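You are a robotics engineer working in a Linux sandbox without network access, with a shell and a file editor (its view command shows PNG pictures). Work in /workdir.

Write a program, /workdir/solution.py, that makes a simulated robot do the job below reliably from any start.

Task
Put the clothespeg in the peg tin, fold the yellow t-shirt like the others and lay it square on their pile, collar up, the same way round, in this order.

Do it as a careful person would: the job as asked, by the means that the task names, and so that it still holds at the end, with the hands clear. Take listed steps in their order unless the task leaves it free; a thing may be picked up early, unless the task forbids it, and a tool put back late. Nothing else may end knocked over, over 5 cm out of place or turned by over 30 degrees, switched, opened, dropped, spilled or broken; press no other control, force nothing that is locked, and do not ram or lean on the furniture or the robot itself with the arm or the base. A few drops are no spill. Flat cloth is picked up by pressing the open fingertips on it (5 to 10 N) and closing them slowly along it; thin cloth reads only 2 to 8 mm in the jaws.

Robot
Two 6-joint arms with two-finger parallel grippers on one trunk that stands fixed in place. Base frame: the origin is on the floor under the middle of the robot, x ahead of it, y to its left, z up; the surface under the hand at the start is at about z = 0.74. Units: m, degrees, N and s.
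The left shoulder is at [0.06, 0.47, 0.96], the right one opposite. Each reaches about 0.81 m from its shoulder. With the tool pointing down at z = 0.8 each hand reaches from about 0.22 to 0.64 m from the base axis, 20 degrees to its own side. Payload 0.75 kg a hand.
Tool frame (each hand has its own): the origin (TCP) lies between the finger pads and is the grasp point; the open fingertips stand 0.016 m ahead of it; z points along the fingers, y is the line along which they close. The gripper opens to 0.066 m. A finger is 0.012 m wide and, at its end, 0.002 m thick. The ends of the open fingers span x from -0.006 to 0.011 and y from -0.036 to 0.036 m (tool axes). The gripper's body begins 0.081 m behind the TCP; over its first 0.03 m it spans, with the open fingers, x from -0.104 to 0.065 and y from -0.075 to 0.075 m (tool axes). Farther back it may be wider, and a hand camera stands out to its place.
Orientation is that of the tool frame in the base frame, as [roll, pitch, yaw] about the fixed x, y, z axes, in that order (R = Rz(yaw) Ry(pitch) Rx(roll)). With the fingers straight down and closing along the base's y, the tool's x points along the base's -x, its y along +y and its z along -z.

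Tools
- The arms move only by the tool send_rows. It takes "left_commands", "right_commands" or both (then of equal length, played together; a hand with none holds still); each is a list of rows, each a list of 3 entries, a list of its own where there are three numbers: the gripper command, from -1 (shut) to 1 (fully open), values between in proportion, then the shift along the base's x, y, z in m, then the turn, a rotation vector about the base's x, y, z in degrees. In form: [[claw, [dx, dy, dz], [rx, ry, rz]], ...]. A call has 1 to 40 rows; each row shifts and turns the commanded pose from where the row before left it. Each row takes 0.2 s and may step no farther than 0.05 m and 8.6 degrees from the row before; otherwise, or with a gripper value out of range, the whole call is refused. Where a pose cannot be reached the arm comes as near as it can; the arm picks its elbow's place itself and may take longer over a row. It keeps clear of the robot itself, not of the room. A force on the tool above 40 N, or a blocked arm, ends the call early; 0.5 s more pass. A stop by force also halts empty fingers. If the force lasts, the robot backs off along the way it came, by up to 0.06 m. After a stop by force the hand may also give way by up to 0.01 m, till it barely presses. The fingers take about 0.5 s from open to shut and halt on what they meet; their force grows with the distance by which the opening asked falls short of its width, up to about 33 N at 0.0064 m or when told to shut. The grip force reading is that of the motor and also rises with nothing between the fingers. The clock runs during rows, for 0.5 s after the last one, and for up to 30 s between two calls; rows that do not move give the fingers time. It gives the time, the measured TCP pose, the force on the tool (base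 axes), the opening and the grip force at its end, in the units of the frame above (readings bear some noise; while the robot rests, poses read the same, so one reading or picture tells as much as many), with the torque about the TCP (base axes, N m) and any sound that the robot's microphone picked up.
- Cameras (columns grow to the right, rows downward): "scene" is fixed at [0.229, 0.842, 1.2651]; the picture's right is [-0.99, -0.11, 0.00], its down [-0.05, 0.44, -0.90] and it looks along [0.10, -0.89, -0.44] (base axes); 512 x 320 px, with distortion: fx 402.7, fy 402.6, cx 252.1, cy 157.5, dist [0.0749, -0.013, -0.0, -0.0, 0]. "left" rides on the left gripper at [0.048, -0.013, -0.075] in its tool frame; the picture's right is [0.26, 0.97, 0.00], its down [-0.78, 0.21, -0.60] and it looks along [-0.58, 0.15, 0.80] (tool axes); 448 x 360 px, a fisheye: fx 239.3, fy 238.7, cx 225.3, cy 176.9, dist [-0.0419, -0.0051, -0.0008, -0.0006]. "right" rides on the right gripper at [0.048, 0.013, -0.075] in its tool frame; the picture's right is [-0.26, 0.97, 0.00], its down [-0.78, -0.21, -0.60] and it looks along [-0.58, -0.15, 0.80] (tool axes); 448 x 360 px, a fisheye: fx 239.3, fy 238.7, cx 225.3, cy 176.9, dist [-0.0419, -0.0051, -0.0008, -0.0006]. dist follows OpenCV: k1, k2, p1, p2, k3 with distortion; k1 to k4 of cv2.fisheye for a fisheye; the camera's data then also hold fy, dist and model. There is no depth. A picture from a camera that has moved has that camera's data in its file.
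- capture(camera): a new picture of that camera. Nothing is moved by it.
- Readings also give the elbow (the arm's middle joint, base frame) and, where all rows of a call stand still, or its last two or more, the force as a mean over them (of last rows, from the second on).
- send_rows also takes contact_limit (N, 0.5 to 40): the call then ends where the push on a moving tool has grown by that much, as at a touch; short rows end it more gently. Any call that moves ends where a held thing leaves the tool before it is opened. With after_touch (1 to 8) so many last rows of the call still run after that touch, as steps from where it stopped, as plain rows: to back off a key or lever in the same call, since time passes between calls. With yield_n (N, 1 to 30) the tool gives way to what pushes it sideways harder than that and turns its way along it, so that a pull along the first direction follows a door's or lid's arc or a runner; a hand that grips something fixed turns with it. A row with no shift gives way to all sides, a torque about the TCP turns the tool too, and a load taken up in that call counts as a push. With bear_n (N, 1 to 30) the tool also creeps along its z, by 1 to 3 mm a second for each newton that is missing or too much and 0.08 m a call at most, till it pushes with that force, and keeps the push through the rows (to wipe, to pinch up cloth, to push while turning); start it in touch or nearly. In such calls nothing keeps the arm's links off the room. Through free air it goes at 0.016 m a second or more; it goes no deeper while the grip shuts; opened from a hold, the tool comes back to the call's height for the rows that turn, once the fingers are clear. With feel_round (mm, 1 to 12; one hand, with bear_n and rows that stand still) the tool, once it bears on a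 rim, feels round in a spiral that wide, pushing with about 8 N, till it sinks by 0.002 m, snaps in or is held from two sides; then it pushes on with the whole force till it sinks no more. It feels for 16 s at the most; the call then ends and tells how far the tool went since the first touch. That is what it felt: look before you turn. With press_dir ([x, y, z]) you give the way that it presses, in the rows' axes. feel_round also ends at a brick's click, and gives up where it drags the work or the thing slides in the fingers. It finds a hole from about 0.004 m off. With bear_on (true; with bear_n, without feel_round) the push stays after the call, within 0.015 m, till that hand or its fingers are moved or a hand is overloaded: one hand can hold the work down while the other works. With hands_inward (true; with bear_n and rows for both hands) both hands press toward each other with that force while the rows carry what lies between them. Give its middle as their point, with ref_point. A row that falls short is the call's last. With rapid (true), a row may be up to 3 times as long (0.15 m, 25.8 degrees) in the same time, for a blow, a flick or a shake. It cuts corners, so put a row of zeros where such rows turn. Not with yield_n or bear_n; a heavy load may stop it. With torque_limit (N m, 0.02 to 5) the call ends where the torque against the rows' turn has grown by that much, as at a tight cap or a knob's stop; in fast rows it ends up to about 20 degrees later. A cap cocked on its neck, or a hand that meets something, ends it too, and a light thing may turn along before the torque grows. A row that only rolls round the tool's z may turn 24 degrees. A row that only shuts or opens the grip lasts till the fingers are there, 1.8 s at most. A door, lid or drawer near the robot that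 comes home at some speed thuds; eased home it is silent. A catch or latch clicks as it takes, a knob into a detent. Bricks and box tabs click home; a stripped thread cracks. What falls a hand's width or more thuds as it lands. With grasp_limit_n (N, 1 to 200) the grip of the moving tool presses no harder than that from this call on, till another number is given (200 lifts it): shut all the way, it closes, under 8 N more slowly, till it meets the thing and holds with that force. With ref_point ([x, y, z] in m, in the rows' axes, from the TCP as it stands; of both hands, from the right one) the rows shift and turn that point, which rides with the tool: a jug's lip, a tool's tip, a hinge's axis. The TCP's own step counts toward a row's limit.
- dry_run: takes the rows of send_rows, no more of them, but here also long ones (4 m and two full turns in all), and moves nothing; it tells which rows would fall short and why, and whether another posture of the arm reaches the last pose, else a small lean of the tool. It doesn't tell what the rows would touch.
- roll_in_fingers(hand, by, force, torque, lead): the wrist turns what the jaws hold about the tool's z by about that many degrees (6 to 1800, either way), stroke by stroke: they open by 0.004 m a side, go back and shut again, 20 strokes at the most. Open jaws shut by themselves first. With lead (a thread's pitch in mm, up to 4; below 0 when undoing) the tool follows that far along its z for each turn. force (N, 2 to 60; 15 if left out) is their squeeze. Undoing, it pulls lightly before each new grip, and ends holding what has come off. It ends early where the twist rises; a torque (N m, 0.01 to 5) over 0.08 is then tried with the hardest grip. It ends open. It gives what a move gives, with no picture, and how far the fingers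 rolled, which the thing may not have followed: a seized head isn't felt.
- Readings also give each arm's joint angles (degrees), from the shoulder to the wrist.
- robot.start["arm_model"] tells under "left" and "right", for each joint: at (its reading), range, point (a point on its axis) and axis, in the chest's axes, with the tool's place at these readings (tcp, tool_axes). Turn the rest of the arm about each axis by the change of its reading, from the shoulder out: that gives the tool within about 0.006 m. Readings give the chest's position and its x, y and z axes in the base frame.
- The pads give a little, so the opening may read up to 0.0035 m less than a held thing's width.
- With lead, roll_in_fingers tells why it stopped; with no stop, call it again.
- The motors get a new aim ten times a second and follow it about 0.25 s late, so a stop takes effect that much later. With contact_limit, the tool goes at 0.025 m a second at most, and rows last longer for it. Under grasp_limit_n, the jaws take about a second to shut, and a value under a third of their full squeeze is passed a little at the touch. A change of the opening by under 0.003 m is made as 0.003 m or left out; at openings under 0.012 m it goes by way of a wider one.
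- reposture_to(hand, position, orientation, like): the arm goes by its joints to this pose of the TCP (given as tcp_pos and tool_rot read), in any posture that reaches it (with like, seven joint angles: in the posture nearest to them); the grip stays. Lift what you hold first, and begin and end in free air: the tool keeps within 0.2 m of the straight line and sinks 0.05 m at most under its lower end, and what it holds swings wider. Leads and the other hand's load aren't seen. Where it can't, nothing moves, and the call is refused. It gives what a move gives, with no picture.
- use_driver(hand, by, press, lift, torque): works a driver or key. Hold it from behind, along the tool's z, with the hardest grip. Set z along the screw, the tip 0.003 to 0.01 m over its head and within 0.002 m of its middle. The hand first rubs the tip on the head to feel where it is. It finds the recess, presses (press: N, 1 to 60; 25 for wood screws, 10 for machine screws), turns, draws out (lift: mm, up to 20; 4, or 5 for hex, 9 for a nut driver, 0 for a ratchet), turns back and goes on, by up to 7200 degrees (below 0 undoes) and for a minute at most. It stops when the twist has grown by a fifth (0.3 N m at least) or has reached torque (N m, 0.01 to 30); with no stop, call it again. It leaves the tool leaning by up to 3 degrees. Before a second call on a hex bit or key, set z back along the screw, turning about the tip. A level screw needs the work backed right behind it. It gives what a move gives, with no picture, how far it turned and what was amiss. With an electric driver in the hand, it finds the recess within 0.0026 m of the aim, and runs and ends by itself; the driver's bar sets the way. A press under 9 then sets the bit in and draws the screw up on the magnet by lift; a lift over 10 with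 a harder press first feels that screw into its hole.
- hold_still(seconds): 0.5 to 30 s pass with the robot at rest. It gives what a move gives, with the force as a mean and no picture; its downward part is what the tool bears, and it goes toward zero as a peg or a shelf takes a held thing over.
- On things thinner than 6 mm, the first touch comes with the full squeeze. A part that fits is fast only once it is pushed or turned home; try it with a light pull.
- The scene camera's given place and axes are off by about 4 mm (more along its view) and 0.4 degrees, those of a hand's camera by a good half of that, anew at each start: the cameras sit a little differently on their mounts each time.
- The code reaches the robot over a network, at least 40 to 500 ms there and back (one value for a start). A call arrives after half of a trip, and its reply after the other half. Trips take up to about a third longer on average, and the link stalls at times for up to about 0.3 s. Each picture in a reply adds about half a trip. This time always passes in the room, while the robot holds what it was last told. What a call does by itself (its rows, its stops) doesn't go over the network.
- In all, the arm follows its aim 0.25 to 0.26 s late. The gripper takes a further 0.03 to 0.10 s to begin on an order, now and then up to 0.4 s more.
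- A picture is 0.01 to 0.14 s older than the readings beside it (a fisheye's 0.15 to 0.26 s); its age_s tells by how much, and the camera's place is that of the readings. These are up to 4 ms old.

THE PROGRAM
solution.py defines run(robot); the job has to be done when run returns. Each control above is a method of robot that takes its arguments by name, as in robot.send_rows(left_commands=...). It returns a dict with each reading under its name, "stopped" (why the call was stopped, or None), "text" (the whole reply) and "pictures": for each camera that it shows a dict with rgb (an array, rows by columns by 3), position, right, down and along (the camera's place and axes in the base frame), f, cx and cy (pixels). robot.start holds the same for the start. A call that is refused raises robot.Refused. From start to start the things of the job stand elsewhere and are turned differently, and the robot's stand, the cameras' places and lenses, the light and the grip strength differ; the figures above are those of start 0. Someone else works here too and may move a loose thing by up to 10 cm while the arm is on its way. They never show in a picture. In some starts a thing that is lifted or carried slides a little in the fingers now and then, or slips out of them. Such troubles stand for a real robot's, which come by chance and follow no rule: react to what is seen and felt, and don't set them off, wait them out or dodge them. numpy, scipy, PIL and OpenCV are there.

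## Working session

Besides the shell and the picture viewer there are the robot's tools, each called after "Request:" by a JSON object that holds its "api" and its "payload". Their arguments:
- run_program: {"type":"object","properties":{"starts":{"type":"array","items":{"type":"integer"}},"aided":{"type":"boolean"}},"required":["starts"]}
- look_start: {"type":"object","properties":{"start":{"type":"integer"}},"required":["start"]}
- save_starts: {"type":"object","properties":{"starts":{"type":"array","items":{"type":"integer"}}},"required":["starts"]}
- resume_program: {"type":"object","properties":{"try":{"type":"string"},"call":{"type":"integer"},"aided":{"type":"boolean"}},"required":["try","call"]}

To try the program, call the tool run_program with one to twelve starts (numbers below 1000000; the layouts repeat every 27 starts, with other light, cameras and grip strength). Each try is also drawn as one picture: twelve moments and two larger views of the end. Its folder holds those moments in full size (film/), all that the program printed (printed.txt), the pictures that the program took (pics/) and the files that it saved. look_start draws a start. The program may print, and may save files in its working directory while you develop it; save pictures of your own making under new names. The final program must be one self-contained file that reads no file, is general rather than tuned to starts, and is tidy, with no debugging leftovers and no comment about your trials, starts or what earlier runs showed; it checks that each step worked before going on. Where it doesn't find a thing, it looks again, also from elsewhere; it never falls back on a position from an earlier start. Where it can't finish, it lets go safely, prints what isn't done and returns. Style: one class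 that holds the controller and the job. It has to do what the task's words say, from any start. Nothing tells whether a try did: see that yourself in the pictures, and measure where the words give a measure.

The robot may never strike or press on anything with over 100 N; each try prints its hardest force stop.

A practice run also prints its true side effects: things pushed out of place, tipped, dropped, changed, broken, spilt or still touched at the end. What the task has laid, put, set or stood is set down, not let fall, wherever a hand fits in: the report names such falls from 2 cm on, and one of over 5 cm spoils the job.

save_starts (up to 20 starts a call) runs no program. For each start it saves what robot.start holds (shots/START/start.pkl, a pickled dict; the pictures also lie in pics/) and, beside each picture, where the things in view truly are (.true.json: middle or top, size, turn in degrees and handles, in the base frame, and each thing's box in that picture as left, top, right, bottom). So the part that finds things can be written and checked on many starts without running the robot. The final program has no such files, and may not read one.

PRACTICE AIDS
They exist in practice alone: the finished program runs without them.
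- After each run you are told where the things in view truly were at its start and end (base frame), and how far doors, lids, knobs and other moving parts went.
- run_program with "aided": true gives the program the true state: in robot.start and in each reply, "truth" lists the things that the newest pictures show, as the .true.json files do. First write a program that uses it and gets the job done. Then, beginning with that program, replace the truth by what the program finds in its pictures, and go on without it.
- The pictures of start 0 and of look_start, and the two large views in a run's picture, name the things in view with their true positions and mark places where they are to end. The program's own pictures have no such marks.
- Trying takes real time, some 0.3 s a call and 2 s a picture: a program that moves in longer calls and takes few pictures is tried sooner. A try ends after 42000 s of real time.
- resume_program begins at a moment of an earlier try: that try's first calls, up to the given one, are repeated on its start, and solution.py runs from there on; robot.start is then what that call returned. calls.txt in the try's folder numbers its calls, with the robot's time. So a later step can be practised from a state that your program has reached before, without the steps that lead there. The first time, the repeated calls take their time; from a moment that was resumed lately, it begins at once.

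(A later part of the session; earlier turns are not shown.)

```bash
cd /workdir; cat dev/part2.py
```

```text
# ---------------------------------------------------------------- the shirt's lie

SHIRT_DEPTH = depth_in(painted(SHIRT + [0.3, 0]))
NO_CREASE = np.array([-1.0, 0, 0])


def shirt_depth(points, frame):
    return lookup(SHIRT_DEPTH, local(points, frame) + [0.3, 0])


def mirrored(points, crease):
    """A crease is a frame on the fold line whose first axis points into the cloth."""
    return placed(local(points, crease) * [-1, 1], crease)


def lying_at(points, frame, crease):
    """Where points of the flat shirt lie when it is folded over at a crease."""
    points = local(placed(points, frame), crease)
    return placed(np.stack([abs(points[..., 0]), points[..., 1]], -1), crease)


def folded_depth(points, frame, crease):
    layers = np.maximum(shirt_depth(points, frame), shirt_depth(mirrored(points, crease), frame))
    return np.minimum(layers, local(points, crease)[..., 0])


def read_lie(mask):
    """Explain a silhouette as the shirt lying flat, or folded over once along one of the silhouette's sides."""
    depth, edge, outline = depth_in(mask), border(mask), dense(SHIRT, 0.015)
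    edge = edge[::max(1, len(edge) // 100)]
    corners = cv2.approxPolyDP(convex(edge).astype(np.float32)[:, None], 0.015, True)[:, 0].astype(float)
    sides = sorted(zip(corners, np.roll(corners, -1, 0)), key=lambda side: -length(side[1] - side[0]))
    creases = [np.r_[(a + b) / 2, bearing(b - a) + 90] for a, b in sides[:3] if length(b - a) > 0.2]
    middles, angles = MAP[::5, ::5][mask[::5, ::5]], np.arange(0, 360, 10)[:, None]
    frames = np.concatenate([middles - 0.22 * toward(angles), np.repeat(angles[..., None], len(middles), 1)], -1)

    def misses(frame, crease, every=1):
        return np.concatenate([folded_depth(edge[::every], frame, crease),
                               hinge(-lookup(depth, lying_at(outline[::every], frame, crease)))], -1)

    lies = []
    for crease in [NO_CREASE] + creases:
        cost = np.minimum(abs(misses(frames[:, :, None], crease, 3)), 0.03).mean(-1)
        least = cost.min(1)
        dips = np.flatnonzero((least <= np.roll(least, 1)) & (least <= np.roll(least, -1)))
        for i in sorted(dips, key=least.__getitem__)[:4]:
            x, rest = settle(lambda x: misses(x[:3], x[3:]), np.r_[frames[i, cost[i].argmin()], crease], (0.015, 0.006))
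            lies.append(SimpleNamespace(frame=x[:3], crease=x[3:], cost=rest * (0.75 if crease is NO_CREASE else 1)))
    lie = min(lies, key=lambda lie: lie.cost)
    lie.mask, lie.depth, lie.overlap = mask, depth, overlap(mask, folded_depth(MAP, lie.frame, lie.crease) > 0)
    return lie


def collar_outline():
    top = dense(SHIRT)
    return top[(top[:, 0] > 0.3) & (abs(top[:, 1]) < 0.115)]


def find_shoulders(lie):
    """The frame that suits the collar's outline and a spot just inside the rim of each shoulder, if they show."""
    neck, ahead = lying_at([[SHOULDER[0], 0], [SHIRT_LENGTH, 0]], lie.frame, lie.crease)
    top = collar_outline() - [SHOULDER[0], 0]
    frame, _ = settle(lambda x: lookup(lie.depth, placed(top, x)), [*neck, bearing(ahead - neck)], (0.01, 0.004))
    lines = [placed(np.linspace([0.012, across], [-0.045, across], 30), frame) for across in SHOULDER[1] * np.r_[1, -1]]
    spots = [line[lookup(lie.depth, line) > 0.008][:1] for line in lines]
    if np.mean(abs(lookup(lie.depth, placed(top, frame))) < 0.007) < 0.6 or not all(map(len, spots)):
        return None
    return SimpleNamespace(frame=np.r_[placed([-SHOULDER[0], 0], frame), frame[2]], spots=np.concatenate(spots))


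def lies_open(mask, frame):
    """Whether the shirt's trunk lies flat, with little cloth anywhere else but in the sleeves."""
    along, across = np.moveaxis(local(MAP, frame), -1, 0)
    trunk = (abs(along - 0.24) < 0.13) & (abs(across) < 0.125)
    stray = (along > SHIRT_LENGTH + 0.012) | (along < 0.15) & (abs(across) > 0.185)
    return min(mask[trunk & (across * side > 0.05)].mean() for side in (1, -1)) > 0.93 and area(mask & stray) < 0.002


def fit_halved(mask, apple, guess):
    """The frame of the shirt folded in half, and how far along it the fold lies."""
    depth = depth_in(mask)
    outline = np.r_[collar_outline(), np.linspace([HALF_FOLD - 0.01, -0.11], [HALF_FOLD - 0.01, 0.11], 36)]

    def misses(frame):
        return np.r_[lookup(depth, placed(outline, frame)), np.repeat(local(apple, frame)[1] / 2, 80)]

    frame, _ = settle(misses, [*(apple - APPLE * toward(guess)), guess], (0.03, 0.01))
    along, across = local(MAP[mask], frame).T
    fold, collar = np.percentile(along[abs(across) < SIDE_FOLD], [1, 99.8])
    return np.r_[placed([collar - SHIRT_LENGTH, 0], frame), frame[2]], fold + SHIRT_LENGTH - collar


# ---------------------------------------------------------------- pushing the pile

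RUN_UP, PUSH_LEAN, LOADED_LEAN = 0.035, 22, 30
PUSH_WRISTS = (HAND + FINGERTIP) * toward([80, 60])
PUSH_KINDS = list(product((0, 90, 180, 270), (-5, -2.5, 0, 2.5, 5)))
POSE_STEP = np.array([0.02, 0.02, 10])
POSES = np.stack(np.mgrid[14:37, -36:8, :36], -1) * POSE_STEP


def pose_cells(frames):
    cells = (frames - POSES[0, 0, 0]) / POSE_STEP
    return np.clip(cells[..., 0], 0, 22), np.clip(cells[..., 1], 0, 43), cells[..., 2] % 36


def pose_lookup(field, frames):
    return ndimage.map_coordinates(np.dstack([field, field[..., :1]]), pose_cells(frames), order=1)


def arc(starts, face, bend, travel):
    """The pile's frames, and the fingertips' (x, y, way), as one of its faces is pushed along a circle."""
    behind, aside = (0.114, -0.008 * bend) if face % 180 == 0 else (0.09, -0.01 * bend)
    turned, starts = np.degrees(bend * travel)[:, None], starts[..., None, :]
    shifts = (travel * np.sinc(turned[:, 0] / 360))[:, None] * toward(face + turned[:, 0] / 2)
    touches = placed([-behind, aside], np.c_[shifts, turned + face])
    return (np.concatenate([placed(shifts, starts), starts[..., 2:] + turned], -1),
            np.concatenate([placed(touches, starts), starts[..., 2:] + turned + face], -1))


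def push_toil(path, travel, room):
    """For each hand, what it costs to push so far along a path; endless from where it lacks reach or room."""
    ways, toil = toward(path[..., 2]), {}
    tips = path[..., :2] - np.where(travel > 0, 0, RUN_UP)[:, None] * ways
    aside = 0.033 * ways[..., ::-1] * [1, -1]
    free = (np.minimum(lookup(room, tips + aside, 0), lookup(room, tips - aside, 0)) > 0.022) & (tips[..., 0] > 0.27)
    for hand, effort in (("left", 1.8), ("right", 1)):
        stretch = np.minimum(*(np.hypot(radius(hand, tips - back * ways), up - 0.21) for back, up in PUSH_WRISTS))
        easy = free & (stretch < REACH - 0.008) & (radius(hand, tips - 0.06 * ways) > 0.28)
        toil[hand] = np.where(np.logical_and.accumulate(easy, -1) & (travel > 0), effort + 2 * travel, np.inf)
    return toil


def push_guide(error, room, table):
    """For each pose of the pile: the risk of passing there, and the toil left, on average, till error is under 1."""
    clearance = np.min([lookup(room, placed(point, POSES)) for point in dense(convex(FOLDED * 1.07), 0.04)], 0)
    risk = (hinge(0.025 - clearance) / 0.012)**2 + (hinge(0.115 - lookup(table, POSES[..., :2])) / 0.025)**2
    travel, moves = np.arange(16) * 0.02, []
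    for face, bend in PUSH_KINDS:
        frames, path = arc(POSES, face, bend, travel)
        cells = np.ravel_multi_index(np.rint(pose_cells(frames)).astype(int), risk.shape, mode="wrap")
        toil = np.minimum(*push_toil(path, travel, room).values()) + np.maximum.accumulate(risk.ravel()[cells], -1)
        moves.append((cells.astype(np.uint16), toil.astype(np.float32)))
    rest = np.full(risk.shape, 40.0)
    for _ in range(14):
        best = np.min([(toil + np.float32(rest.ravel())[cells]).min(-1) for cells, toil in moves], 0)
        rest = np.where(error(POSES) < 1, error(POSES) / 2, np.minimum(best, 40))
        rest = ndimage.gaussian_filter(rest, 0.5, mode=("nearest", "nearest", "wrap"))
    return SimpleNamespace(risk=risk, rest=rest, room=room)


def best_push(frame, guide):
    """The hand, the fingertips' path and the pile's next frame for the push that leaves the least toil."""
    travel, options = np.arange(31) * 0.01, []
    for face, bend in PUSH_KINDS:
        frames, path = arc(frame, face, bend, travel)
        after = pose_lookup(guide.rest, frames) + np.maximum.accumulate(pose_lookup(guide.risk, frames))
        for hand, toil in push_toil(path, travel, guide.room).items():
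            n = np.argmin(toil + after)
            options.append(SimpleNamespace(toil=(toil + after)[n], hand=hand, path=path[:n + 1], frame=frames[n]))
    return min(options, key=lambda option: option.toil)
```

```bash
cd /workdir; cat dev/part3.py
```

```text
# ---------------------------------------------------------------- the job

class Folder:
    """Drives both arms through the job. A step that goes wrong raises RuntimeError and is made good by its caller."""

    def __init__(self, robot):
        self.robot, self.state = robot, robot.start
        self.error = {"left": np.zeros(12), "right": np.zeros(12), "scene": np.zeros(6)}
        self.mount, self.command, self.aim, self.yaw = {}, {}, {}, {}
        self.things, self.homes, self.table, self.edge = {}, {}, None, None
        self.turns, self.layings, self.loaded = None, 0, False
        for hand in SIDE:
            p, R = forward(hand, self.joints(hand))
            pic = picture(robot.start["pictures"][hand])
            self.mount[hand] = (R.T @ (pic.position - p), R.T @ pic.R)
            self.aim[hand] = SimpleNamespace(grip=OPEN)
            self.resync(hand)

    @staticmethod
    def expect(condition, trouble):
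        if not condition:
            raise RuntimeError(trouble)

    # ------------------------------------------------------------ moving

    def joints(self, hand):
        return np.radians(np.delete(self.state[hand + "_joint angles"], 2))

    def pose(self, hand):
        """Where the tool truly is."""
        return forward(hand, self.joints(hand) + self.error[hand][:6])

    def tip(self, hand):
        p, R = self.pose(hand)
        return p + R[:, 2] * FINGERTIP

    def width(self, hand):
        return self.state[hand + "_gripper_width"]

    def holds(self, hand):
        return self.aim[hand].grip == SHUT and self.width(hand) > 0.0008

    def resync(self, hand):
        self.command[hand] = forward(hand, self.joints(hand))
        self.aim[hand].p, self.aim[hand].R = self.pose(hand)

    def leg_rows(self, hands, leg):
        """Rows for one straight leg, spaced evenly within the limits of a row."""
        shares, step, paths, grips = np.linspace(0, 1, 13), leg.get("step", 0.047), {}, {}
        for hand in hands:
            aim, goal = self.aim[hand], leg.get(hand, {})
            p, R, grip = np.asarray(goal.get("p", aim.p), float), goal.get("R", aim.R), goal.get("grip", aim.grip)
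            roll = [inverse(hand, *within_reach(hand, *pose))[5] for pose in ((aim.p, aim.R), (p, R))]
            spin = -SIDE[hand] * (roll[1] - roll[0]) if abs(roll[1] - roll[0]) > 1.5 else 0
            turn = Rotation.from_matrix(R @ about(2, -spin) @ aim.R.T).as_rotvec()
            paths[hand] = (aim.p, p - aim.p, aim.R, turn, spin)
            grips[hand] = (aim.grip if leg.get("gently") else grip, grip)
            aim.p, aim.R, aim.grip = p, R, grip

        def commanded(hand, share):
            p, shift, R, turn, spin = paths[hand]
            R = Rotation.from_rotvec(turn * share).as_matrix() @ R @ about(2, spin * share)
            return forward(hand, inverse(hand, *within_reach(hand, p + shift * share, R)) - self.error[hand][:6])

        def steps(hand, shares):
            poses = [self.command[hand]] + [commanded(hand, share) for share in shares[1:]]
            turns = Rotation.from_matrix([b[1] @ a[1].T for a, b in zip(poses, poses[1:])]).as_rotvec(degrees=True)
            return np.diff([p for p, _ in poses], axis=0), turns, poses[-1]

        loads = [np.maximum(length(shifts) / step, length(turns) / 8.2)
                 for shifts, turns, _ in (steps(hand, shares) for hand in hands)]
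        effort = np.r_[0, np.cumsum(np.max(loads, 0) + 1e-6)]
        count = max(leg.get("rows", 1), int(np.ceil(effort[-1] - 0.01)))
        moves = {hand: steps(hand, np.interp(np.linspace(0, effort[-1], count + 1), effort, shares)) for hand in hands}
        rows = {hand: [] for hand in hands}
        for i in range(count):
            parts = 1 + int(max(max(length(shifts[i]) / (step + 0.0029), length(turns[i]) / 8.55)
                                for shifts, turns, _ in moves.values()))
            for hand, (shifts, turns, self.command[hand]) in moves.items():
                grip = np.interp(i + 1, [0, count], grips[hand])
                rows[hand] += [[float(grip), (shifts[i] / parts).tolist(), (turns[i] / parts).tolist()]] * parts
        return rows

    def move(self, *legs):
        """Play legs of the form {hand: {p, R, grip}, step, rows, gently}."""
        hands = [hand for hand in SIDE if any(hand in leg for leg in legs)]
        parts = [self.leg_rows(hands, leg) for leg in legs]
        rows = {hand: [row for part in parts for row in part[hand]] for hand in hands}
        for first in range(0, len(rows[hands[0]]), 40):
            self.state = self.robot.send_rows(**{hand + "_commands": rows[hand][first:first + 40] for hand in hands})
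            if self.state["stopped"] or "out of reach" in self.state["text"]:
                for hand in hands:
                    self.resync(hand)
                raise RuntimeError(f"a move ended early ({self.state['stopped'] or 'out of reach'})")

    def raised(self, hands, by, **more):
        return {hand: dict(p=self.aim[hand].p + [0, 0, by], **more) for hand in hands}

    @staticmethod
    def parked(*hands):
        return {hand: dict(p=[0.34, 0.42 * SIDE[hand], 1.04], R=tool(-25 * SIDE[hand]), grip=OPEN) for hand in hands}

    def let_go(self, hands, opening=0.035):
        self.move({hand: dict(grip=jaws(opening)) for hand in hands}, self.raised(hands, 0.08))

    def unwind(self):
        """Bring back a wrist that has swung over into its other posture."""
        for hand in SIDE:
            q = np.degrees(self.joints(hand))
            if q[4] < 0 or abs(q[3]) > 130:
                p, R = self.tip(hand) * [0, 1, 0] / 2 + [0.38, 0.2 * SIDE[hand], 1.05], tool(-25 * SIDE[hand])
                self.state = self.robot.reposture_to(
                    hand=hand, position=p.tolist(), orientation=Rotation.from_matrix(R).as_euler("xyz", True).tolist(),
                    like=np.insert(np.degrees(inverse(hand, p, R)), 2, 0).tolist())
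                self.resync(hand)

    def stance(self, tips, yaws, give=(20, 25, 5), **more):
        return stance(tips, yaws, self.things.values(), give, **more)

    def pinch(self, spots, yaws, opening, z=TABLE, press=0.008):
        """Press the open fingertips on the cloth, close them along it and lift it a little."""
        plan = self.stance({hand: at(spot, z) for hand, spot in spots.items()}, yaws)
        self.expect(plan.fault < 0.006, "the cloth is out of reach")
        self.yaw.update({hand: yaws[hand] + twist for hand, twist in zip(spots, plan.turns[::3])})
        goals, self.turns = {hand: pose["p"] for hand, pose in plan.poses.items()}, None

        def above(height, **more):
            return {hand: dict(p=goal + [0, 0, height], **more) for hand, goal in goals.items()}

        self.move({hand: dict(pose, p=pose["p"] + [0, 0, 0.11], grip=jaws(opening))
                   for hand, pose in plan.poses.items()}, above(0.045))
        for hand, goal in goals.items():
            miss = np.clip(self.pose(hand)[0] - goal, -0.015, 0.015)[:2] + 0.003 * toward(heading(hand, goal))
            goals[hand] = goal - at(miss, 0)
        self.move(above(0.002), above(0.002 - press), dict(above(-0.001 - press, grip=SHUT), rows=3, gently=True))
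        self.expect(all(map(self.holds, spots)), "a pinch came up empty")
        self.move(above(0.037))
        self.expect(all(map(self.holds, spots)), "a pinch came up empty")

    def carry(self, *way, turn=0, step=0.047):
        """Take what both hands hold through pairs of fingertip places, turning the hands on the way."""
        legs = []
        for tips in way:
            self.yaw = {hand: self.yaw[hand] + turn / len(way) for hand in SIDE}
            yaws = {hand: heading(hand, tips[hand]) + np.clip(self.yaw[hand] - heading(hand, tips[hand]), -150, 150)
                    for hand in SIDE}
            plan = self.stance({hand: tips[hand] for hand in SIDE}, yaws, (25, 25, 20), seed=self.turns)
            legs.append(dict(plan.poses, step=step))
            self.turns = plan.turns
        self.move(*legs)
        self.expect(all(map(self.holds, SIDE)), "the shirt slipped")

    def hoist(self, goal):
        """Lift what both hands hold and swing it round to a pair of places, never wider than it was picked up."""
        start = {hand: self.tip(hand) + [0, 0, 0.07] for hand in SIDE}
        (first, first_line), (last, last_line) = (((t["left"] + t["right"]) / 2, t["left"] - t["right"])
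                                                  for t in (start, goal))
        turn, way = wrap(bearing(last_line) - bearing(first_line)), [start]
        for share in np.linspace(0, 1, 2 + int(abs(turn) / 25))[1:]:
            span = length(first_line[:2]) + share * (length(last_line[:2]) - length(first_line[:2]))
            line = at(span * toward(bearing(first_line) + share * turn), share * last_line[2])
            way.append({hand: first + share * (last - first) + SIDE[hand] * line / 2 for hand in SIDE})
        self.carry(*way, turn=turn)

    def tauten(self, tips, most):
        """Draw the hands apart from these places till the cloth holds them back; give the span to keep."""
        middle, line = (tips["left"] + tips["right"]) / 2, tips["left"] - tips["right"]
        span = length(line)
        while True:
            reached = length(self.tip("left") - self.tip("right"))
            if span - reached > 0.016 or span > most:
                return reached + 0.013
            span += 0.022
            self.carry({hand: middle + SIDE[hand] * unit(line) * span / 2 for hand in SIDE})

    # ------------------------------------------------------------ seeing

    def place_camera(self, pic, error=None):
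        """Set a picture's true viewpoint from its read one and the camera's errors."""
        e = self.error[pic.name] if error is None else error
        slip = Rotation.from_rotvec(e[-3:]).as_matrix()
        if pic.name == "scene":
            pic.position, pic.R = pic.read[0] + e[:3], pic.read[1] @ slip
        else:
            p, R = forward(pic.name, pic.read + e[:6])
            offset, axes = self.mount[pic.name]
            pic.position, pic.R = p + R @ (offset + e[6:9]), R @ axes @ slip
        return pic

    def adopt(self, name, data):
        pic = picture(data)
        pic.name, pic.read = name, (pic.position, pic.R)
        if name != "scene":
            offset, axes = self.mount[name]
            R = pic.R @ axes.T
            pic.read = inverse(name, pic.position - R @ offset, R)
        return self.place_camera(pic)

    def shoot(self, name):
        return self.adopt(name, self.robot.capture(camera=name)["pictures"][name])

    def tour(self, stops, middle=0):
        """Pictures by both hands from mirrored stops (place, yaw, lean), and one of the scene."""
        pics = []
        for (x, y, z), yaw, lean in stops:
            self.move({hand: dict(p=[x, middle + y * k, z], R=tool(yaw * k, lean), grip=OPEN) for hand, k in SIDE.items()})
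            pics += [self.shoot(hand) for hand in SIDE]
        return pics + [self.shoot("scene")]

    def look_round(self, shift=0):
        return self.tour([((0.36, 0.2 + shift, 1.08), -20, -15), ((0.46, 0.3 + shift, 1.02), -110, 10),
                          ((0.5, 0.36 + shift, 1.1), 10, 10), ((0.42, 0.18 + shift, 1.0), 50, -20),
                          ((0.33, 0.25 + shift, 1.12), -45, 10)])

    def look_down(self):
        return self.tour([((0.37, 0.17, 1.12), -25, 0), ((0.5, 0.19, 1.08), -30, 10)], MIDDLE - 0.03)

    def look_at(self, hand, xy):
        pics = []
        for swing, back in ((-15, 0.05), (15, 0.11)):
            yaw, back = heading(hand, xy) + swing, max(back, radius(hand, xy) + back - 0.56)
            self.move({hand: dict(p=at(xy[:2] - toward(yaw) * back, 1.06), R=tool(yaw), grip=OPEN)})
            pics.append(self.shoot(hand))
        return pics

    def calibrate(self, pics):
        """Find the joints' and cameras' errors that make all pictures agree on the table's mottling."""
        arm = np.r_[np.radians([1.5, 0.7, 0.7, 4, 1.5, 3]), [0.0025] * 3, np.radians([0.2] * 3)]
        spread = np.r_[arm, arm, [0.005] * 3, np.radians([0.4] * 3)]
        parts = {"left": slice(0, 12), "right": slice(12, 24), "scene": slice(24, 30)}
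        scaled = np.zeros(30)

        def gaps(x):
            for pic in pics:
                self.place_camera(pic, (x * spread)[parts[pic.name]])
            origins = np.array([pic.position for pic in pics])[owners]
            lines = np.einsum("nkij,nkj->nki", np.array([pic.R for pic in pics])[owners], sights)
            points = origins + lines * (TABLE - origins[..., 2:]) / lines[..., 2:]
            return (points[:, 0] - points[:, 1])[:, :2]

        for search, tolerances in ((24, (0.03, 0.01, 0.004)), (8, (0.004,)), (4, (0.003,))):
            grains, owners, sights = [table_grain(pic) for pic in pics], [], []
            for i, j in combinations(range(len(pics)), 2):
                for pair in match_grain(grains[j], grains[i], search):
                    owners.append((j, i))
                    sights.append([(at(xy, TABLE) - pics[k].position) @ pics[k].R for xy, k in zip(pair, (j, i))])
            if len(owners) < 30:
                return False
            owners, sights = np.array(owners), np.array(sights)
            for tolerance in np.repeat(tolerances, 2):
                weight = 1 / np.hypot(tolerance, length(gaps(scaled)))[:, None] / np.sqrt(1 + len(owners) / 200)
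                scaled = least_squares(lambda x: np.r_[(gaps(x) * weight).ravel(), x], scaled, max_nfev=4).x
            agreeing = np.median(length(gaps(scaled))) < 0.008
        if agreeing:
            self.error = {name: (scaled * spread)[part] for name, part in parts.items()}
            for hand, aim in self.aim.items():
                aim.p, aim.R = forward(hand, inverse(hand, *self.command[hand]) + self.error[hand][:6])
        return agreeing

    def shirt_in(self, pics, z=TABLE + 0.006):
        return largest((survey(pics, "yellow", z) > 0.5) & (self.table > -0.07) & (MAP_X < 0.84))

    def tray_in(self, pics, middle, angles):
        """The tray's frame, from all sides but its left one, which may overhang the table."""
        filled = (survey(pics, "pale", RIM - 0.003) + survey(pics, "yellow", RIM - 0.003) > 0.5) & (self.table > 0.005)
        rim = dense(TRAY)
        frame, share = fit_outline(hull_of(largest(filled, middle)), rim[rim[:, 1] < 0.08], middle, angles)
        return frame if share > 0.5 and length(frame[:2] - middle) < 0.14 else None

    def tin_in(self, pics):
        return find_thing(hull_of(largest((survey(pics, "red", RIM) > 0.5) & (MAP_X < 0.83) & (MAP_Y < 0))), TIN)

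    def pile_in(self, pics, angles=range(0, 360, 45)):
        cloth = np.maximum(survey(pics, "green", PILE_TOP - 0.005), survey(pics, "yellow", PILE_TOP + 0.015) * self.loaded)
        return find_thing((cloth > 0.5) & (self.table > -0.04), FOLDED, angles)

    def peg_in(self, pics):
        """The peg's place and yaw and the level that it lies on: the table, the pile or the tin."""
< truncated lines 281-433 >
...) == 0 for name in ("tin", "tray")], 0)
            guide = guide or push_guide(error, depth_in(~taken if shirt is None else ~(taken | shirt)), self.table)
            push = best_push(pile.frame, guide)
            if push.toil > 35:
                break
            try:
                self.push(push.hand, push.path)
            except RuntimeError as trouble:
                print("Pile:", trouble)
                self.move(self.raised([push.hand], 0.1), self.parked(push.hand))
            self.find_pile(push.frame)
        self.expect(error(pile.frame) < 1.7, "the pile could not be pushed into place")

    def return_pile(self, shirt=None):
        home = self.homes["pile"]
        self.move_pile(lambda f: np.hypot(length(f[..., :2] - home[:2]) / 0.023, wrap(f[..., 2] - home[2]) / 14), shirt)

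    # ------------------------------------------------------------ opening the shirt out

    def lift_heap(self, pics):
        """Take hold of the shirt by its top, where it lies on the tray or on the pile."""
        spot = MAP[self.shirt_in(pics, RIM + 0.02)].mean(0)
        hand = min(SIDE, key=lambda hand: radius(hand, spot))
        floor = PILE_TOP if distance_to(self.things["pile"], at(spot, TABLE)) < 0.01 else TABLE + 0.004
        self.move({hand: dict(p=at(spot, 0.92), R=tool(heading(hand, spot)), grip=OPEN), **self.parked(OTHER[hand])})
        for z in np.linspace(0.825, floor + 0.012, 4):
            self.move({hand: dict(p=at(spot, z), grip=OPEN)}, {hand: dict(grip=SHUT), "rows": 2})
            if self.width(hand) > 0.002:
                return hand
            self.move({hand: dict(grip=OPEN), "rows": 2})
        raise RuntimeError("the shirt could not be taken hold of")

    def take_end(self, mask):
        """Pinch the shirt where it stands out farthest."""
        middle, corners = MAP[mask].mean(0), convex(border(mask))
        for corner in sorted(corners, key=lambda corner: -length(corner - middle)):
            spot = corner + 0.018 * unit(middle - corner)
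            hand = "right" if radius("right", spot) < 0.66 else min(SIDE, key=lambda hand: radius(hand, spot))
            yaw = easy_yaw(hand, spot, bearing(middle - corner))
            if self.can_pinch(hand, spot) and self.stance({hand: at(spot, TABLE)}, {hand: yaw}).fault < 0.003:
                self.move(self.parked(OTHER[hand]))
                self.pinch({hand: spot}, {hand: yaw}, 0.055, press=0.009)
                return hand
        raise RuntimeError("no end of the shirt can be reached")

    def can_pinch(self, hand, spot):
        return (radius(hand, spot) < 0.715 and lookup(self.table, spot[None])[0] > 0.015
                and all(distance_to(box, at(spot, TABLE)) > 0.03 for box in self.things.values()))

    def trail(self, hand, drop, lift=0.12):
        """Let the shirt hang from one hand, then lay most of it down with its lowest end toward the other hand."""
        k, other = SIDE[hand], OTHER[hand]
        x, y, R = max(0.41, self.edge + 0.11), 0.06 - 0.06 * k, tool(-70 * k)
        self.move({**self.raised([hand], lift), other: dict(grip=OPEN)},
                  {hand: dict(p=[x, y + 0.02 * k, TABLE + drop + 0.06], R=R), **self.parked(other)})
        self.expect(self.holds(hand), "the shirt slipped")
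        self.move({hand: dict(p=[x, y, TABLE + drop])}, {hand: dict(p=[x + 0.05, y + (drop - 0.16) * k, TABLE + 0.16])})
        self.expect(self.holds(hand), "the shirt slipped")
        self.yaw[hand] = -70 * k

    def open_out(self, hand, by_end):
        """Pass the shirt on by its lowest end till the hands hold it far apart, then lay it down stretched."""
        for passes in range(4):
            self.trail(hand, *((0.47,) if by_end else (0.39, 0.36)))
            other, held = OTHER[hand], self.tip(hand)
            mask = self.shirt_in(self.look_at(other, np.array([held[0] - 0.03, 0.07])))
            cloth = MAP[mask & ((held[1] - MAP_Y) * SIDE[hand] > 0.05)]
            self.expect(len(cloth) > 100, "the shirt's end is not in sight")
            end = cloth[np.argmax(length(cloth - held[:2]))]
            inward = unit(cloth[length(cloth - end) < 0.05].mean(0) - end)
            spot = end + 0.018 * inward
            self.pinch({other: spot}, {other: easy_yaw(other, spot, bearing(inward))}, 0.055, press=0.009)
            span = length(spot - held[:2]) + 0.55 * (held[2] - TABLE)
            if by_end and (span > 0.39 or passes > 1):
                break
            hand, by_end = other, True

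        def line(x, z, y=MIDDLE):
            return {hand: np.array([x, y + SIDE[hand] * span / 2, z]) for hand in SIDE}

        span -= 0.005
        self.hoist(line(0.42, 1.08))
        span = self.tauten(line(0.42, 1.08), 0.52)
        far = max(0.605, self.edge + 0.29)
        self.carry(line(far - 0.285, 1.03, 0.03), line(far, TABLE + 0.03, 0.02))
        self.let_go(SIDE, 0.045)

    def shoulder_hold(self, shoulders, line):
        """The handiest way to take both shoulders and then turn the hands' line to a bearing, if there is one."""
        choices = []
        for order in (1, -1):
            spots = dict(zip(SIDE, shoulders.spots[::order]))
            present = bearing(spots["left"] - spots["right"])
            turn = wrap(line - present)
            if abs(wrap(present - 90)) > 115 or not all(self.can_pinch(hand, spots[hand]) for hand in SIDE):
                continue
            yaws = {hand: easy_yaw(hand, spots[hand], present + 0.6 * turn) - 0.6 * turn for hand in SIDE}
            plan = self.stance({hand: at(spots[hand], TABLE) for hand in SIDE}, yaws)
            if plan.fault < 0.003:
                choices.append(SimpleNamespace(cost=plan.effort + abs(turn) / 60, spots=spots, yaws=yaws, order=order,
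                                               span=length(spots["left"] - spots["right"]) + 0.005))
        return min(choices, key=lambda hold: hold.cost, default=None)

    def lay_flat(self, hold):
        """Let the shirt hang by its shoulders and lay it down with the collar toward the robot."""
        def pair(x, y, height):
            return {hand: np.array([x, y + SIDE[hand] * hold.span / 2, TABLE + height]) for hand in SIDE}

        near = max(0.345, self.edge + 0.06)
        self.pinch(hold.spots, hold.yaws, 0.036)
        self.hoist(pair(0.52, 0.06, 0.44))
        self.carry(pair(0.705, 0.01, 0.41))
        self.carry(pair(0.66, 0.02, 0.335), pair(0.33 + near / 2, 0.04, 0.16), pair(near, 0.05, 0.022))
        self.let_go(SIDE, 0.03)

    # ------------------------------------------------------------ folding

    def halve(self, hold, angle):
        """Let the shirt hang by its shoulders and lay it down, out and back, with the collar half on the hem half."""
        def pair(along, height):
            middle = [max(0.45, self.edge + 0.15), MIDDLE - 0.012] + (along - 0.088) * toward(angle)
            return {hand: at(middle + [SIDE[hand] * hold.span / 2, 0], TABLE + height) for hand in SIDE}

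        self.pinch(hold.spots, hold.yaws, 0.036)
        self.hoist(pair(0.16, 0.43))
        self.carry(pair(0.195, 0.41))
        self.carry(pair(0.188, 0.385), pair(0, 0.208), step=0.035)
        self.carry(pair(0.1, 0.14), pair(0.188, 0.024), step=0.035)
        self.let_go(SIDE, 0.03)

    def read_halved(self, angle):
        pics = self.look_down()
        mask = self.shirt_in(pics, TABLE + 0.01)
        apple = mask & (survey(pics, "red", TABLE + 0.012) > 0.5)
        self.expect(area(apple) > 0.7 * APPLE_AREA, "the halved shirt does not show its front")
        frame, fold = fit_halved(mask, MAP[apple].mean(0), angle)
        self.expect(abs(SHIRT_LENGTH - fold - 0.218) < 0.03, "the half fold is out of true")
        return SimpleNamespace(frame=frame, fold=fold, mask=mask, top="left" if angle > 0 else "right")

    def fetch_pile(self, halved):
        """Bring the pile beside the halved shirt and roughly in line with it, where both hands reach across it."""
        lead = 0.07 if halved.top == "left" else -0.085

        def awkward(frames):
            reach = np.maximum(*(radius("left", placed([lead, side], frames)) for side in (0.09, -0.09)))
            askew = abs(wrap(frames[..., 2] - halved.frame[2] - 20))
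            return hinge(reach - 0.675) / 0.028 + hinge(askew - 20) / 7 + hinge(0.4 - frames[..., 0]) / 0.02

        self.move_pile(awkward, halved.mask)

    def drape(self, halved):
        """Lift the halved shirt by its near fold line and lay it on the pile, out and back, so both sides turn under."""
        pile, far = self.things["pile"].frame, -SIDE[halved.top]
        along = {hand: SHIRT_LENGTH - 0.048 if hand == halved.top else halved.fold + 0.025 for hand in SIDE}
        spots = {hand: placed([along[hand], -far * SIDE_FOLD], halved.frame) for hand in SIDE}
        middle = (halved.fold + SHIRT_LENGTH) / 2

        def line(ahead, height):
            return {hand: at(placed([along[hand] - middle - 0.005 * far * SIDE[hand], far * ahead], pile),
                             PILE_TOP + height) for hand in SIDE}

        self.pinch(spots, dict.fromkeys(SIDE, wrap(halved.frame[2] + 90, 180) - 90), 0.06, TABLE + 0.002, 0.01)
        self.hoist({hand: at(spots[hand] + [0.04, 0.003 * SIDE[hand]], PILE_TOP + 0.35) for hand in SIDE})
        self.hoist(line(-0.05, 0.355))
        self.carry(line(-0.045, 0.32), line(0.09, 0.183), step=0.035)
        self.carry(line(0, 0.12), line(-0.078, 0.026), step=0.035)
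        self.let_go(SIDE, 0.03)

    def flaws(self, pics):
        """What keeps the shirt from lying neatly on the pile."""
        pile, mask = self.things["pile"].frame, self.shirt_in(pics, PILE_TOP + 0.015)
        apple = mask & (survey(pics, "red", PILE_TOP + 0.028) > 0.5)
        if area(apple) < 0.7 * APPLE_AREA:
            return ["its front does not show"]
        cloth = local(MAP[mask], pile)
        edges = np.percentile(cloth, [0.3, 99.7], 0) + [[-CELL / 2], [CELL / 2]]
        size, pile_size = edges[1] - edges[0], np.array([0.22, 0.182])
        faults = {"its edges are off the pile's": abs(edges - np.outer([-0.5, 0.5], pile_size)).max() > 0.02,
                  "its size is off": abs(size - pile_size).max() > 0.022,
                  "it is not square": area(mask) < 0.83 * size.prod(),
                  "its collar is off the middle": abs(local(MAP[apple].mean(0), pile)[1] - edges[:, 1].mean()) > 0.02}
        return [name for name, fault in faults.items() if fault]

    def advance(self):
        """Look at the shirt and take it one step on; tell whether it then lies neatly on the pile."""
        pics = self.look_down()
        mask = self.shirt_in(pics)
        if area(mask) < 0.01:
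            pics = self.look_round()
            mask = self.shirt_in(pics)
        self.expect(area(mask) > 0.01, "the shirt is not in sight")
        middle = at(MAP[self.shirt_in(pics, RIM)].mean(0), TABLE)
        if any(distance_to(self.things[name], middle) < 0.02 for name in ("tray", "pile")):
            self.loaded = False
            hand = self.lift_heap(self.look_at(min(SIDE, key=lambda hand: radius(hand, middle)), middle))
            if length(self.things["pile"].frame[:2] - self.homes["pile"][:2]) > 0.04:
                self.set_down()
            else:
                self.open_out(hand, False)
            return False
        self.return_pile(mask)
        lie = read_lie(mask)
        shoulders = lie.overlap > 0.75 and find_shoulders(lie)
        ready = shoulders and self.layings > 0 and lies_open(mask, shoulders.frame)
        hold = shoulders and (ready or self.layings < 2) and self.shoulder_hold(shoulders, 0 if ready else 90)
        self.layings = self.layings + 1 if hold and not ready else 0
        if hold and ready:
            face_up = area(mask & (survey(pics, "red", TABLE + 0.006) > 0.5)) > 0.5 * APPLE_AREA
            angle = hold.order * (-90 if face_up else 90)
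            self.halve(hold, angle)
            return self.finish(angle)
        if hold:
            self.lay_flat(hold)
        else:
            self.open_out(self.take_end(mask), True)
        return False

    def finish(self, angle):
        """Take the halved shirt onto the pile."""
        halved = self.read_halved(angle)
        self.fetch_pile(halved)
        self.drape(halved)
        self.loaded = True
        self.move(self.parked("left"))
        flaws = self.flaws(self.look_at("right", self.things["pile"].frame))
        self.expect(not flaws, "the shirt is not neat: " + ", ".join(flaws))
        return True

    def set_down(self):
        """After a mishap, put the shirt back on the table and empty the hands."""
        holders = [hand for hand in SIDE if self.holds(hand)]
        if holders and max(self.tip(hand)[2] for hand in holders) > TABLE + 0.06:
            hand = holders[0]
            self.trail(hand, 0.42, 0.15)
            self.move({hand: dict(p=self.aim[hand].p * [1, 1, 0] + [0.02, 0.05 * SIDE[hand], TABLE + 0.05])})
        self.let_go(SIDE, 0.055)
        self.unwind()

    def fold_shirt(self):
        for _ in range(24):
            try:
                if self.advance():
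                    return
            except RuntimeError as trouble:
                print("Shirt:", trouble)
                self.attempt(self.set_down)
        raise RuntimeError("the shirt is not folded neatly on the pile")

    # ------------------------------------------------------------ the whole job

    def attempt(self, step, *arguments):
        try:
            step(*arguments)
            return True
        except (RuntimeError, self.robot.Refused) as trouble:
            print("Trouble:", trouble)
            return False

    def make_room(self):
        """Note where the pile and the tray stand, and slide the tray to the table's left end."""
        self.find_pile(self.things["pile"].frame)
        self.homes = {name: self.things[name].frame.copy() for name in ("pile", "tray")}
        x, _, angle = self.homes["tray"]
        end = MAP_Y[(self.table > 0) & (abs(MAP_X - x) < 0.05)].max()
        self.shift_tray(np.array([x, end - 0.095, 90 * np.round(angle / 90)]))

    def do_job(self):
        steps = {"the peg is not in the tin": lambda: self.stow_peg(self.take_stock()),
                 "the tray was not moved aside": self.make_room,
                 "the shirt is not folded neatly on the pile": self.fold_shirt}
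        undone = list(steps)
        while undone and self.attempt(steps[undone[0]]):
            undone.pop(0)
        if self.homes and not self.attempt(self.return_pile):
            undone.append("the pile is not back in its place")
        if self.homes and not self.attempt(self.shift_tray, self.homes["tray"]):
            undone.append("the tray is not back in its place")
        self.attempt(self.move, self.raised(SIDE, 0.03, grip=OPEN), self.parked(*SIDE))
        print("Not done: " + "; ".join(undone) if undone else "Done.")


def run(robot):
    Folder(robot).do_job()
```

```bash
cd /workdir; sed -n 278,436p dev/part3.py
```

```text
    def peg_in(self, pics):
        """The peg's place and yaw and the level that it lies on: the table, the pile or the tin."""
        tin, pile, beyond, finds = self.things["tin"], self.things["pile"], self.table < 0.008, []
        on_table = (self.table > 0.02) & (MAP_X < 0.82) & (distance_to(tin, at(MAP, TABLE)) > 0.01)
        on_pile = distance_to(pile, at(MAP, TABLE)) == 0
        in_tin = (abs(local(MAP, tin.frame)) < tin.half - 0.012).all(-1)
        for colour, level, where in (("table", TABLE, on_table), ("green", PILE_TOP, on_pile),
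                                     ("red", TABLE + 0.012, in_tin)):
            ground = sum(survey(pics, name, level + 0.01) for name in {colour, "table"})
            score, peg = find_peg(survey(pics, "pale", level + 0.01) * ~beyond, np.maximum(ground, beyond), where)
            finds.append((score, np.r_[peg, level]))
        score, peg = max(finds, key=lambda find: find[0])
        return peg if score > 0.5 else None

    def take_stock(self):
        """Calibrate the arms, and find the table, the tin, the pile and the tray."""
        pics = [self.adopt(name, data) for name, data in self.robot.start["pictures"].items()]
        for shift in (0, 0.05, -0.02):
            pics = [self.place_camera(pic) for pic in pics[-11:] + self.look_round(shift)]
            if not self.calibrate(pics):
                continue
            self.table = depth_in(hull_of(largest(survey(pics, "table", TABLE) > 0.6)))
            self.edge, heap = MAP_X[(self.table > 0) & (abs(MAP_Y) < 0.2)].min(initial=1), self.shirt_in(pics, RIM)
            found = {"tin": (self.tin_in(pics), TIN, RIM + 0.005), "pile": (self.pile_in(pics), FOLDED, PILE_TOP),
                     "tray": (self.tray_in(pics, MAP[heap].mean(0), range(-60, 90, 30)) if heap.any() else None, TRAY, RIM)}
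            if all(frame is not None for frame, _, _ in found.values()):
                self.things = {name: block(*thing) for name, thing in found.items()}
                return pics
        raise RuntimeError("the tin, the pile and the tray with the shirt were not all found")

    # ------------------------------------------------------------ the peg

    def grasp_peg(self, hand, peg, lean):
        """Hover over the peg, follow it if it has moved, and take it by its middle."""
        for _ in range(4):
            yaw = easy_yaw(hand, peg, peg[2])
            p, R = within_reach(hand, at(peg, peg[3] + 0.018), tool(yaw, lean))
            hover = p - R[:, 2] * 0.13 - at(toward(yaw), 0) * 0.03
            self.move({hand: dict(p=hover, R=R, grip=OPEN), **self.parked(OTHER[hand])})
            seen = self.peg_in([self.shoot(hand)])
            self.expect(seen is not None and radius(hand, seen) < 0.72, "the peg is no longer where it was")
            shift, turn, peg = length(seen[:2] - peg[:2]), abs(wrap(seen[2] - peg[2], 180)), seen
            if shift < 0.015 and turn < 15:
                break
        p = at(peg, peg[3] + 0.018)
        self.move({hand: dict(p=p + [0, 0, 0.04], grip=jaws(0.04))})
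        self.move({hand: dict(p=p - np.clip(self.pose(hand)[0] - p, -0.012, 0.012) * [1, 1, 0]), "step": 0.025},
                  {hand: dict(grip=SHUT), "rows": 2})
        self.expect(0.008 < self.width(hand) < 0.024, "the grasp missed the peg")

    def deliver_peg(self, hand, p, R):
        """Carry the peg to a place and set it down."""
        clear = max(0.845, self.aim[hand].p[2] + 0.04)
        self.move({hand: dict(p=at(self.aim[hand].p, clear))}, {hand: dict(p=at(p, clear + 0.02), R=R)},
                  {hand: dict(p=p + [0, 0, 0.065])})
        self.expect(self.width(hand) > 0.008, "the peg slipped")
        self.move({hand: dict(p=p - np.clip(self.pose(hand)[0] - p, -0.015, 0.015) * [1, 1, 0]), "step": 0.025})
        self.expect(self.width(hand) > 0.008, "the peg slipped")
        self.let_go([hand], 0.03)

    def stow_peg(self, pics):
        """The right hand serves the tin; the left one first brings over a peg that lies too far off for it."""
        tin = self.things["tin"]
        for attempt in range(10):
            try:
                close = self.look_at("right", tin.frame)
                frame, peg = self.tin_in(close), self.peg_in(pics + close)
                tin.frame = tin.frame if frame is None else frame
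                self.expect(peg is not None, "the peg is not in sight")
                ends = local(placed([[0.055, 0], [-0.055, 0]], peg[:3]), tin.frame)
                if (abs(ends) < tin.half - 0.002).all():
                    return
                if radius("right", peg) > 0.61 and radius("left", peg) < radius("right", peg):
                    self.grasp_peg("left", peg, 0)
                    self.deliver_peg("left", np.array([max(0.38, self.edge + 0.09), -0.03, TABLE + 0.019]), tool(-20))
                    pics = self.look_down()
                else:
                    p = at(tin.frame, TABLE + 0.024)
                    R = within_reach("right", p, tool(easy_yaw("right", p, tin.frame[2])))[1]
                    self.grasp_peg("right", peg, np.clip(np.degrees(np.arcsin(-R[2, 0])), -25, 25))
                    self.deliver_peg("right", p + at(R[:2, 2] * 0.006, 0.006 * abs(R[2, 1])), R)
                    pics = []
            except RuntimeError as trouble:
                print("Peg:", trouble)
                self.let_go(SIDE, 0.04)
                pics = self.look_round(0.02 * (attempt % 3))
        raise RuntimeError("the peg could not be brought into the tin")

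    # ------------------------------------------------------------ the tray and the pile

    def shift_tray(self, goal):
        """Slide the tray by its right rim."""
        tray = self.things["tray"]
        for _ in range(5):
            self.move(self.parked("right"))
            frame = self.tray_in(self.look_at("left", tray.frame), tray.frame[:2], tray.frame[2] + np.array([-15, 15]))
            tray.frame = tray.frame if frame is None else frame
            if length(tray.frame[:2] - goal[:2]) < 0.02 and abs(wrap(tray.frame[2] - goal[2])) < 10:
                return
            rim = min((tray.half - 0.003) * [[1, 0], [-1, 0], [0, 1], [0, -1]], key=lambda p: placed(p, tray.frame)[1])
            start, end = placed(rim, tray.frame), placed(rim, goal)
            yaw = easy_yaw("left", start, tray.frame[2] + bearing(rim) + 90)
            try:
                self.move({"left": dict(p=at(start, 0.88), R=tool(yaw), grip=jaws(0.04))})
                self.move({"left": dict(p=at(start, RIM - 0.006))}, {"left": dict(grip=SHUT), "rows": 2})
                self.expect(self.holds("left"), "the grasp missed the rim")
                self.move({"left": dict(p=at(end, RIM - 0.003), R=tool(yaw + wrap(goal[2] - tray.frame[2])))})
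            except RuntimeError as trouble:
                print("Tray:", trouble)
            if self.holds("left"):
                tray.frame = np.r_[self.tip("left")[:2] - (end - goal[:2]), goal[2]]
            self.let_go(["left"], 0.04)
        raise RuntimeError("the tray could not be moved")

    def find_pile(self, near):
        pile, pics = self.things["pile"], []
        for shift in ([0, 0], [0.03, -0.06], [-0.03, 0.06]):
            pics += self.look_at("right", near[:2] + shift)
            frame = self.pile_in(pics, near[2] + np.array([-20, 0, 20]))
            if frame is not None:
                pile.frame = frame
                return pics
        raise RuntimeError("the pile is not in sight")

    def push(self, hand, path):
        """Push along (x, y, way) with both fingertips, on the table and leaning so that they touch the bottom shirt."""
        flip = easy_yaw(hand, path.mean(0), path[:, 2].mean()) - path[:, 2].mean()
        lean = (LOADED_LEAN if self.loaded else PUSH_LEAN) * np.cos(np.radians(flip))

        def pose(x, y, way, height, back=0):
            tip = at([x, y] - back * toward(way), TABLE + height)
            return stance({hand: tip}, {hand: way + flip}, [self.things["tin"]], (3, 20, 4), lean).poses

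        level = -0.002
        for back in RUN_UP + np.array([0, 0.025, 0.05]):
            self.move({hand: dict(pose(*path[0], 0.12, back + 0.01)[hand], grip=OPEN), **self.parked(OTHER[hand])},
                      pose(*path[0], 0.04, back + 0.01), pose(*path[0], level, back))
            if self.tip(hand)[2] < TABLE + 0.013:
                break
        steps = path[::-3][::-1]
        for first in range(0, len(steps), 2):
            pressing = self.state[hand + "_contact_force"][2] > 10
            level += 0.004 if pressing else -np.clip(self.tip(hand)[2] - TABLE - 0.004, 0, 0.008)
            self.move(*[dict(pose(*step, level), step=0.031) for step in steps[first:first + 2]])
        self.move(pose(*path[-1], 0.012, 0.03), pose(*path[-1], 0.13, 0.05))
        if hand == "left":
            self.move(self.parked(hand))

    def move_pile(self, error, shirt=None):
        """Push the pile, looking after each push, till error(frame) is under 1."""
        pile, guide = self.things["pile"], None
        for pushes in range(30):
            if error(pile.frame) < np.interp(pushes, [2, 6], [1, 1.35]):
                return
            taken = np.any([distance_to(self.things[name], at(MAP, TABLE)) == 0 for name in ("tin", "tray")], 0)
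            guide = guide or push_guide(error, depth_in(~taken if shirt is None else ~(taken | shirt)), self.table)
            push = best_push(pile.frame, guide)
            if push.toil > 35:
```

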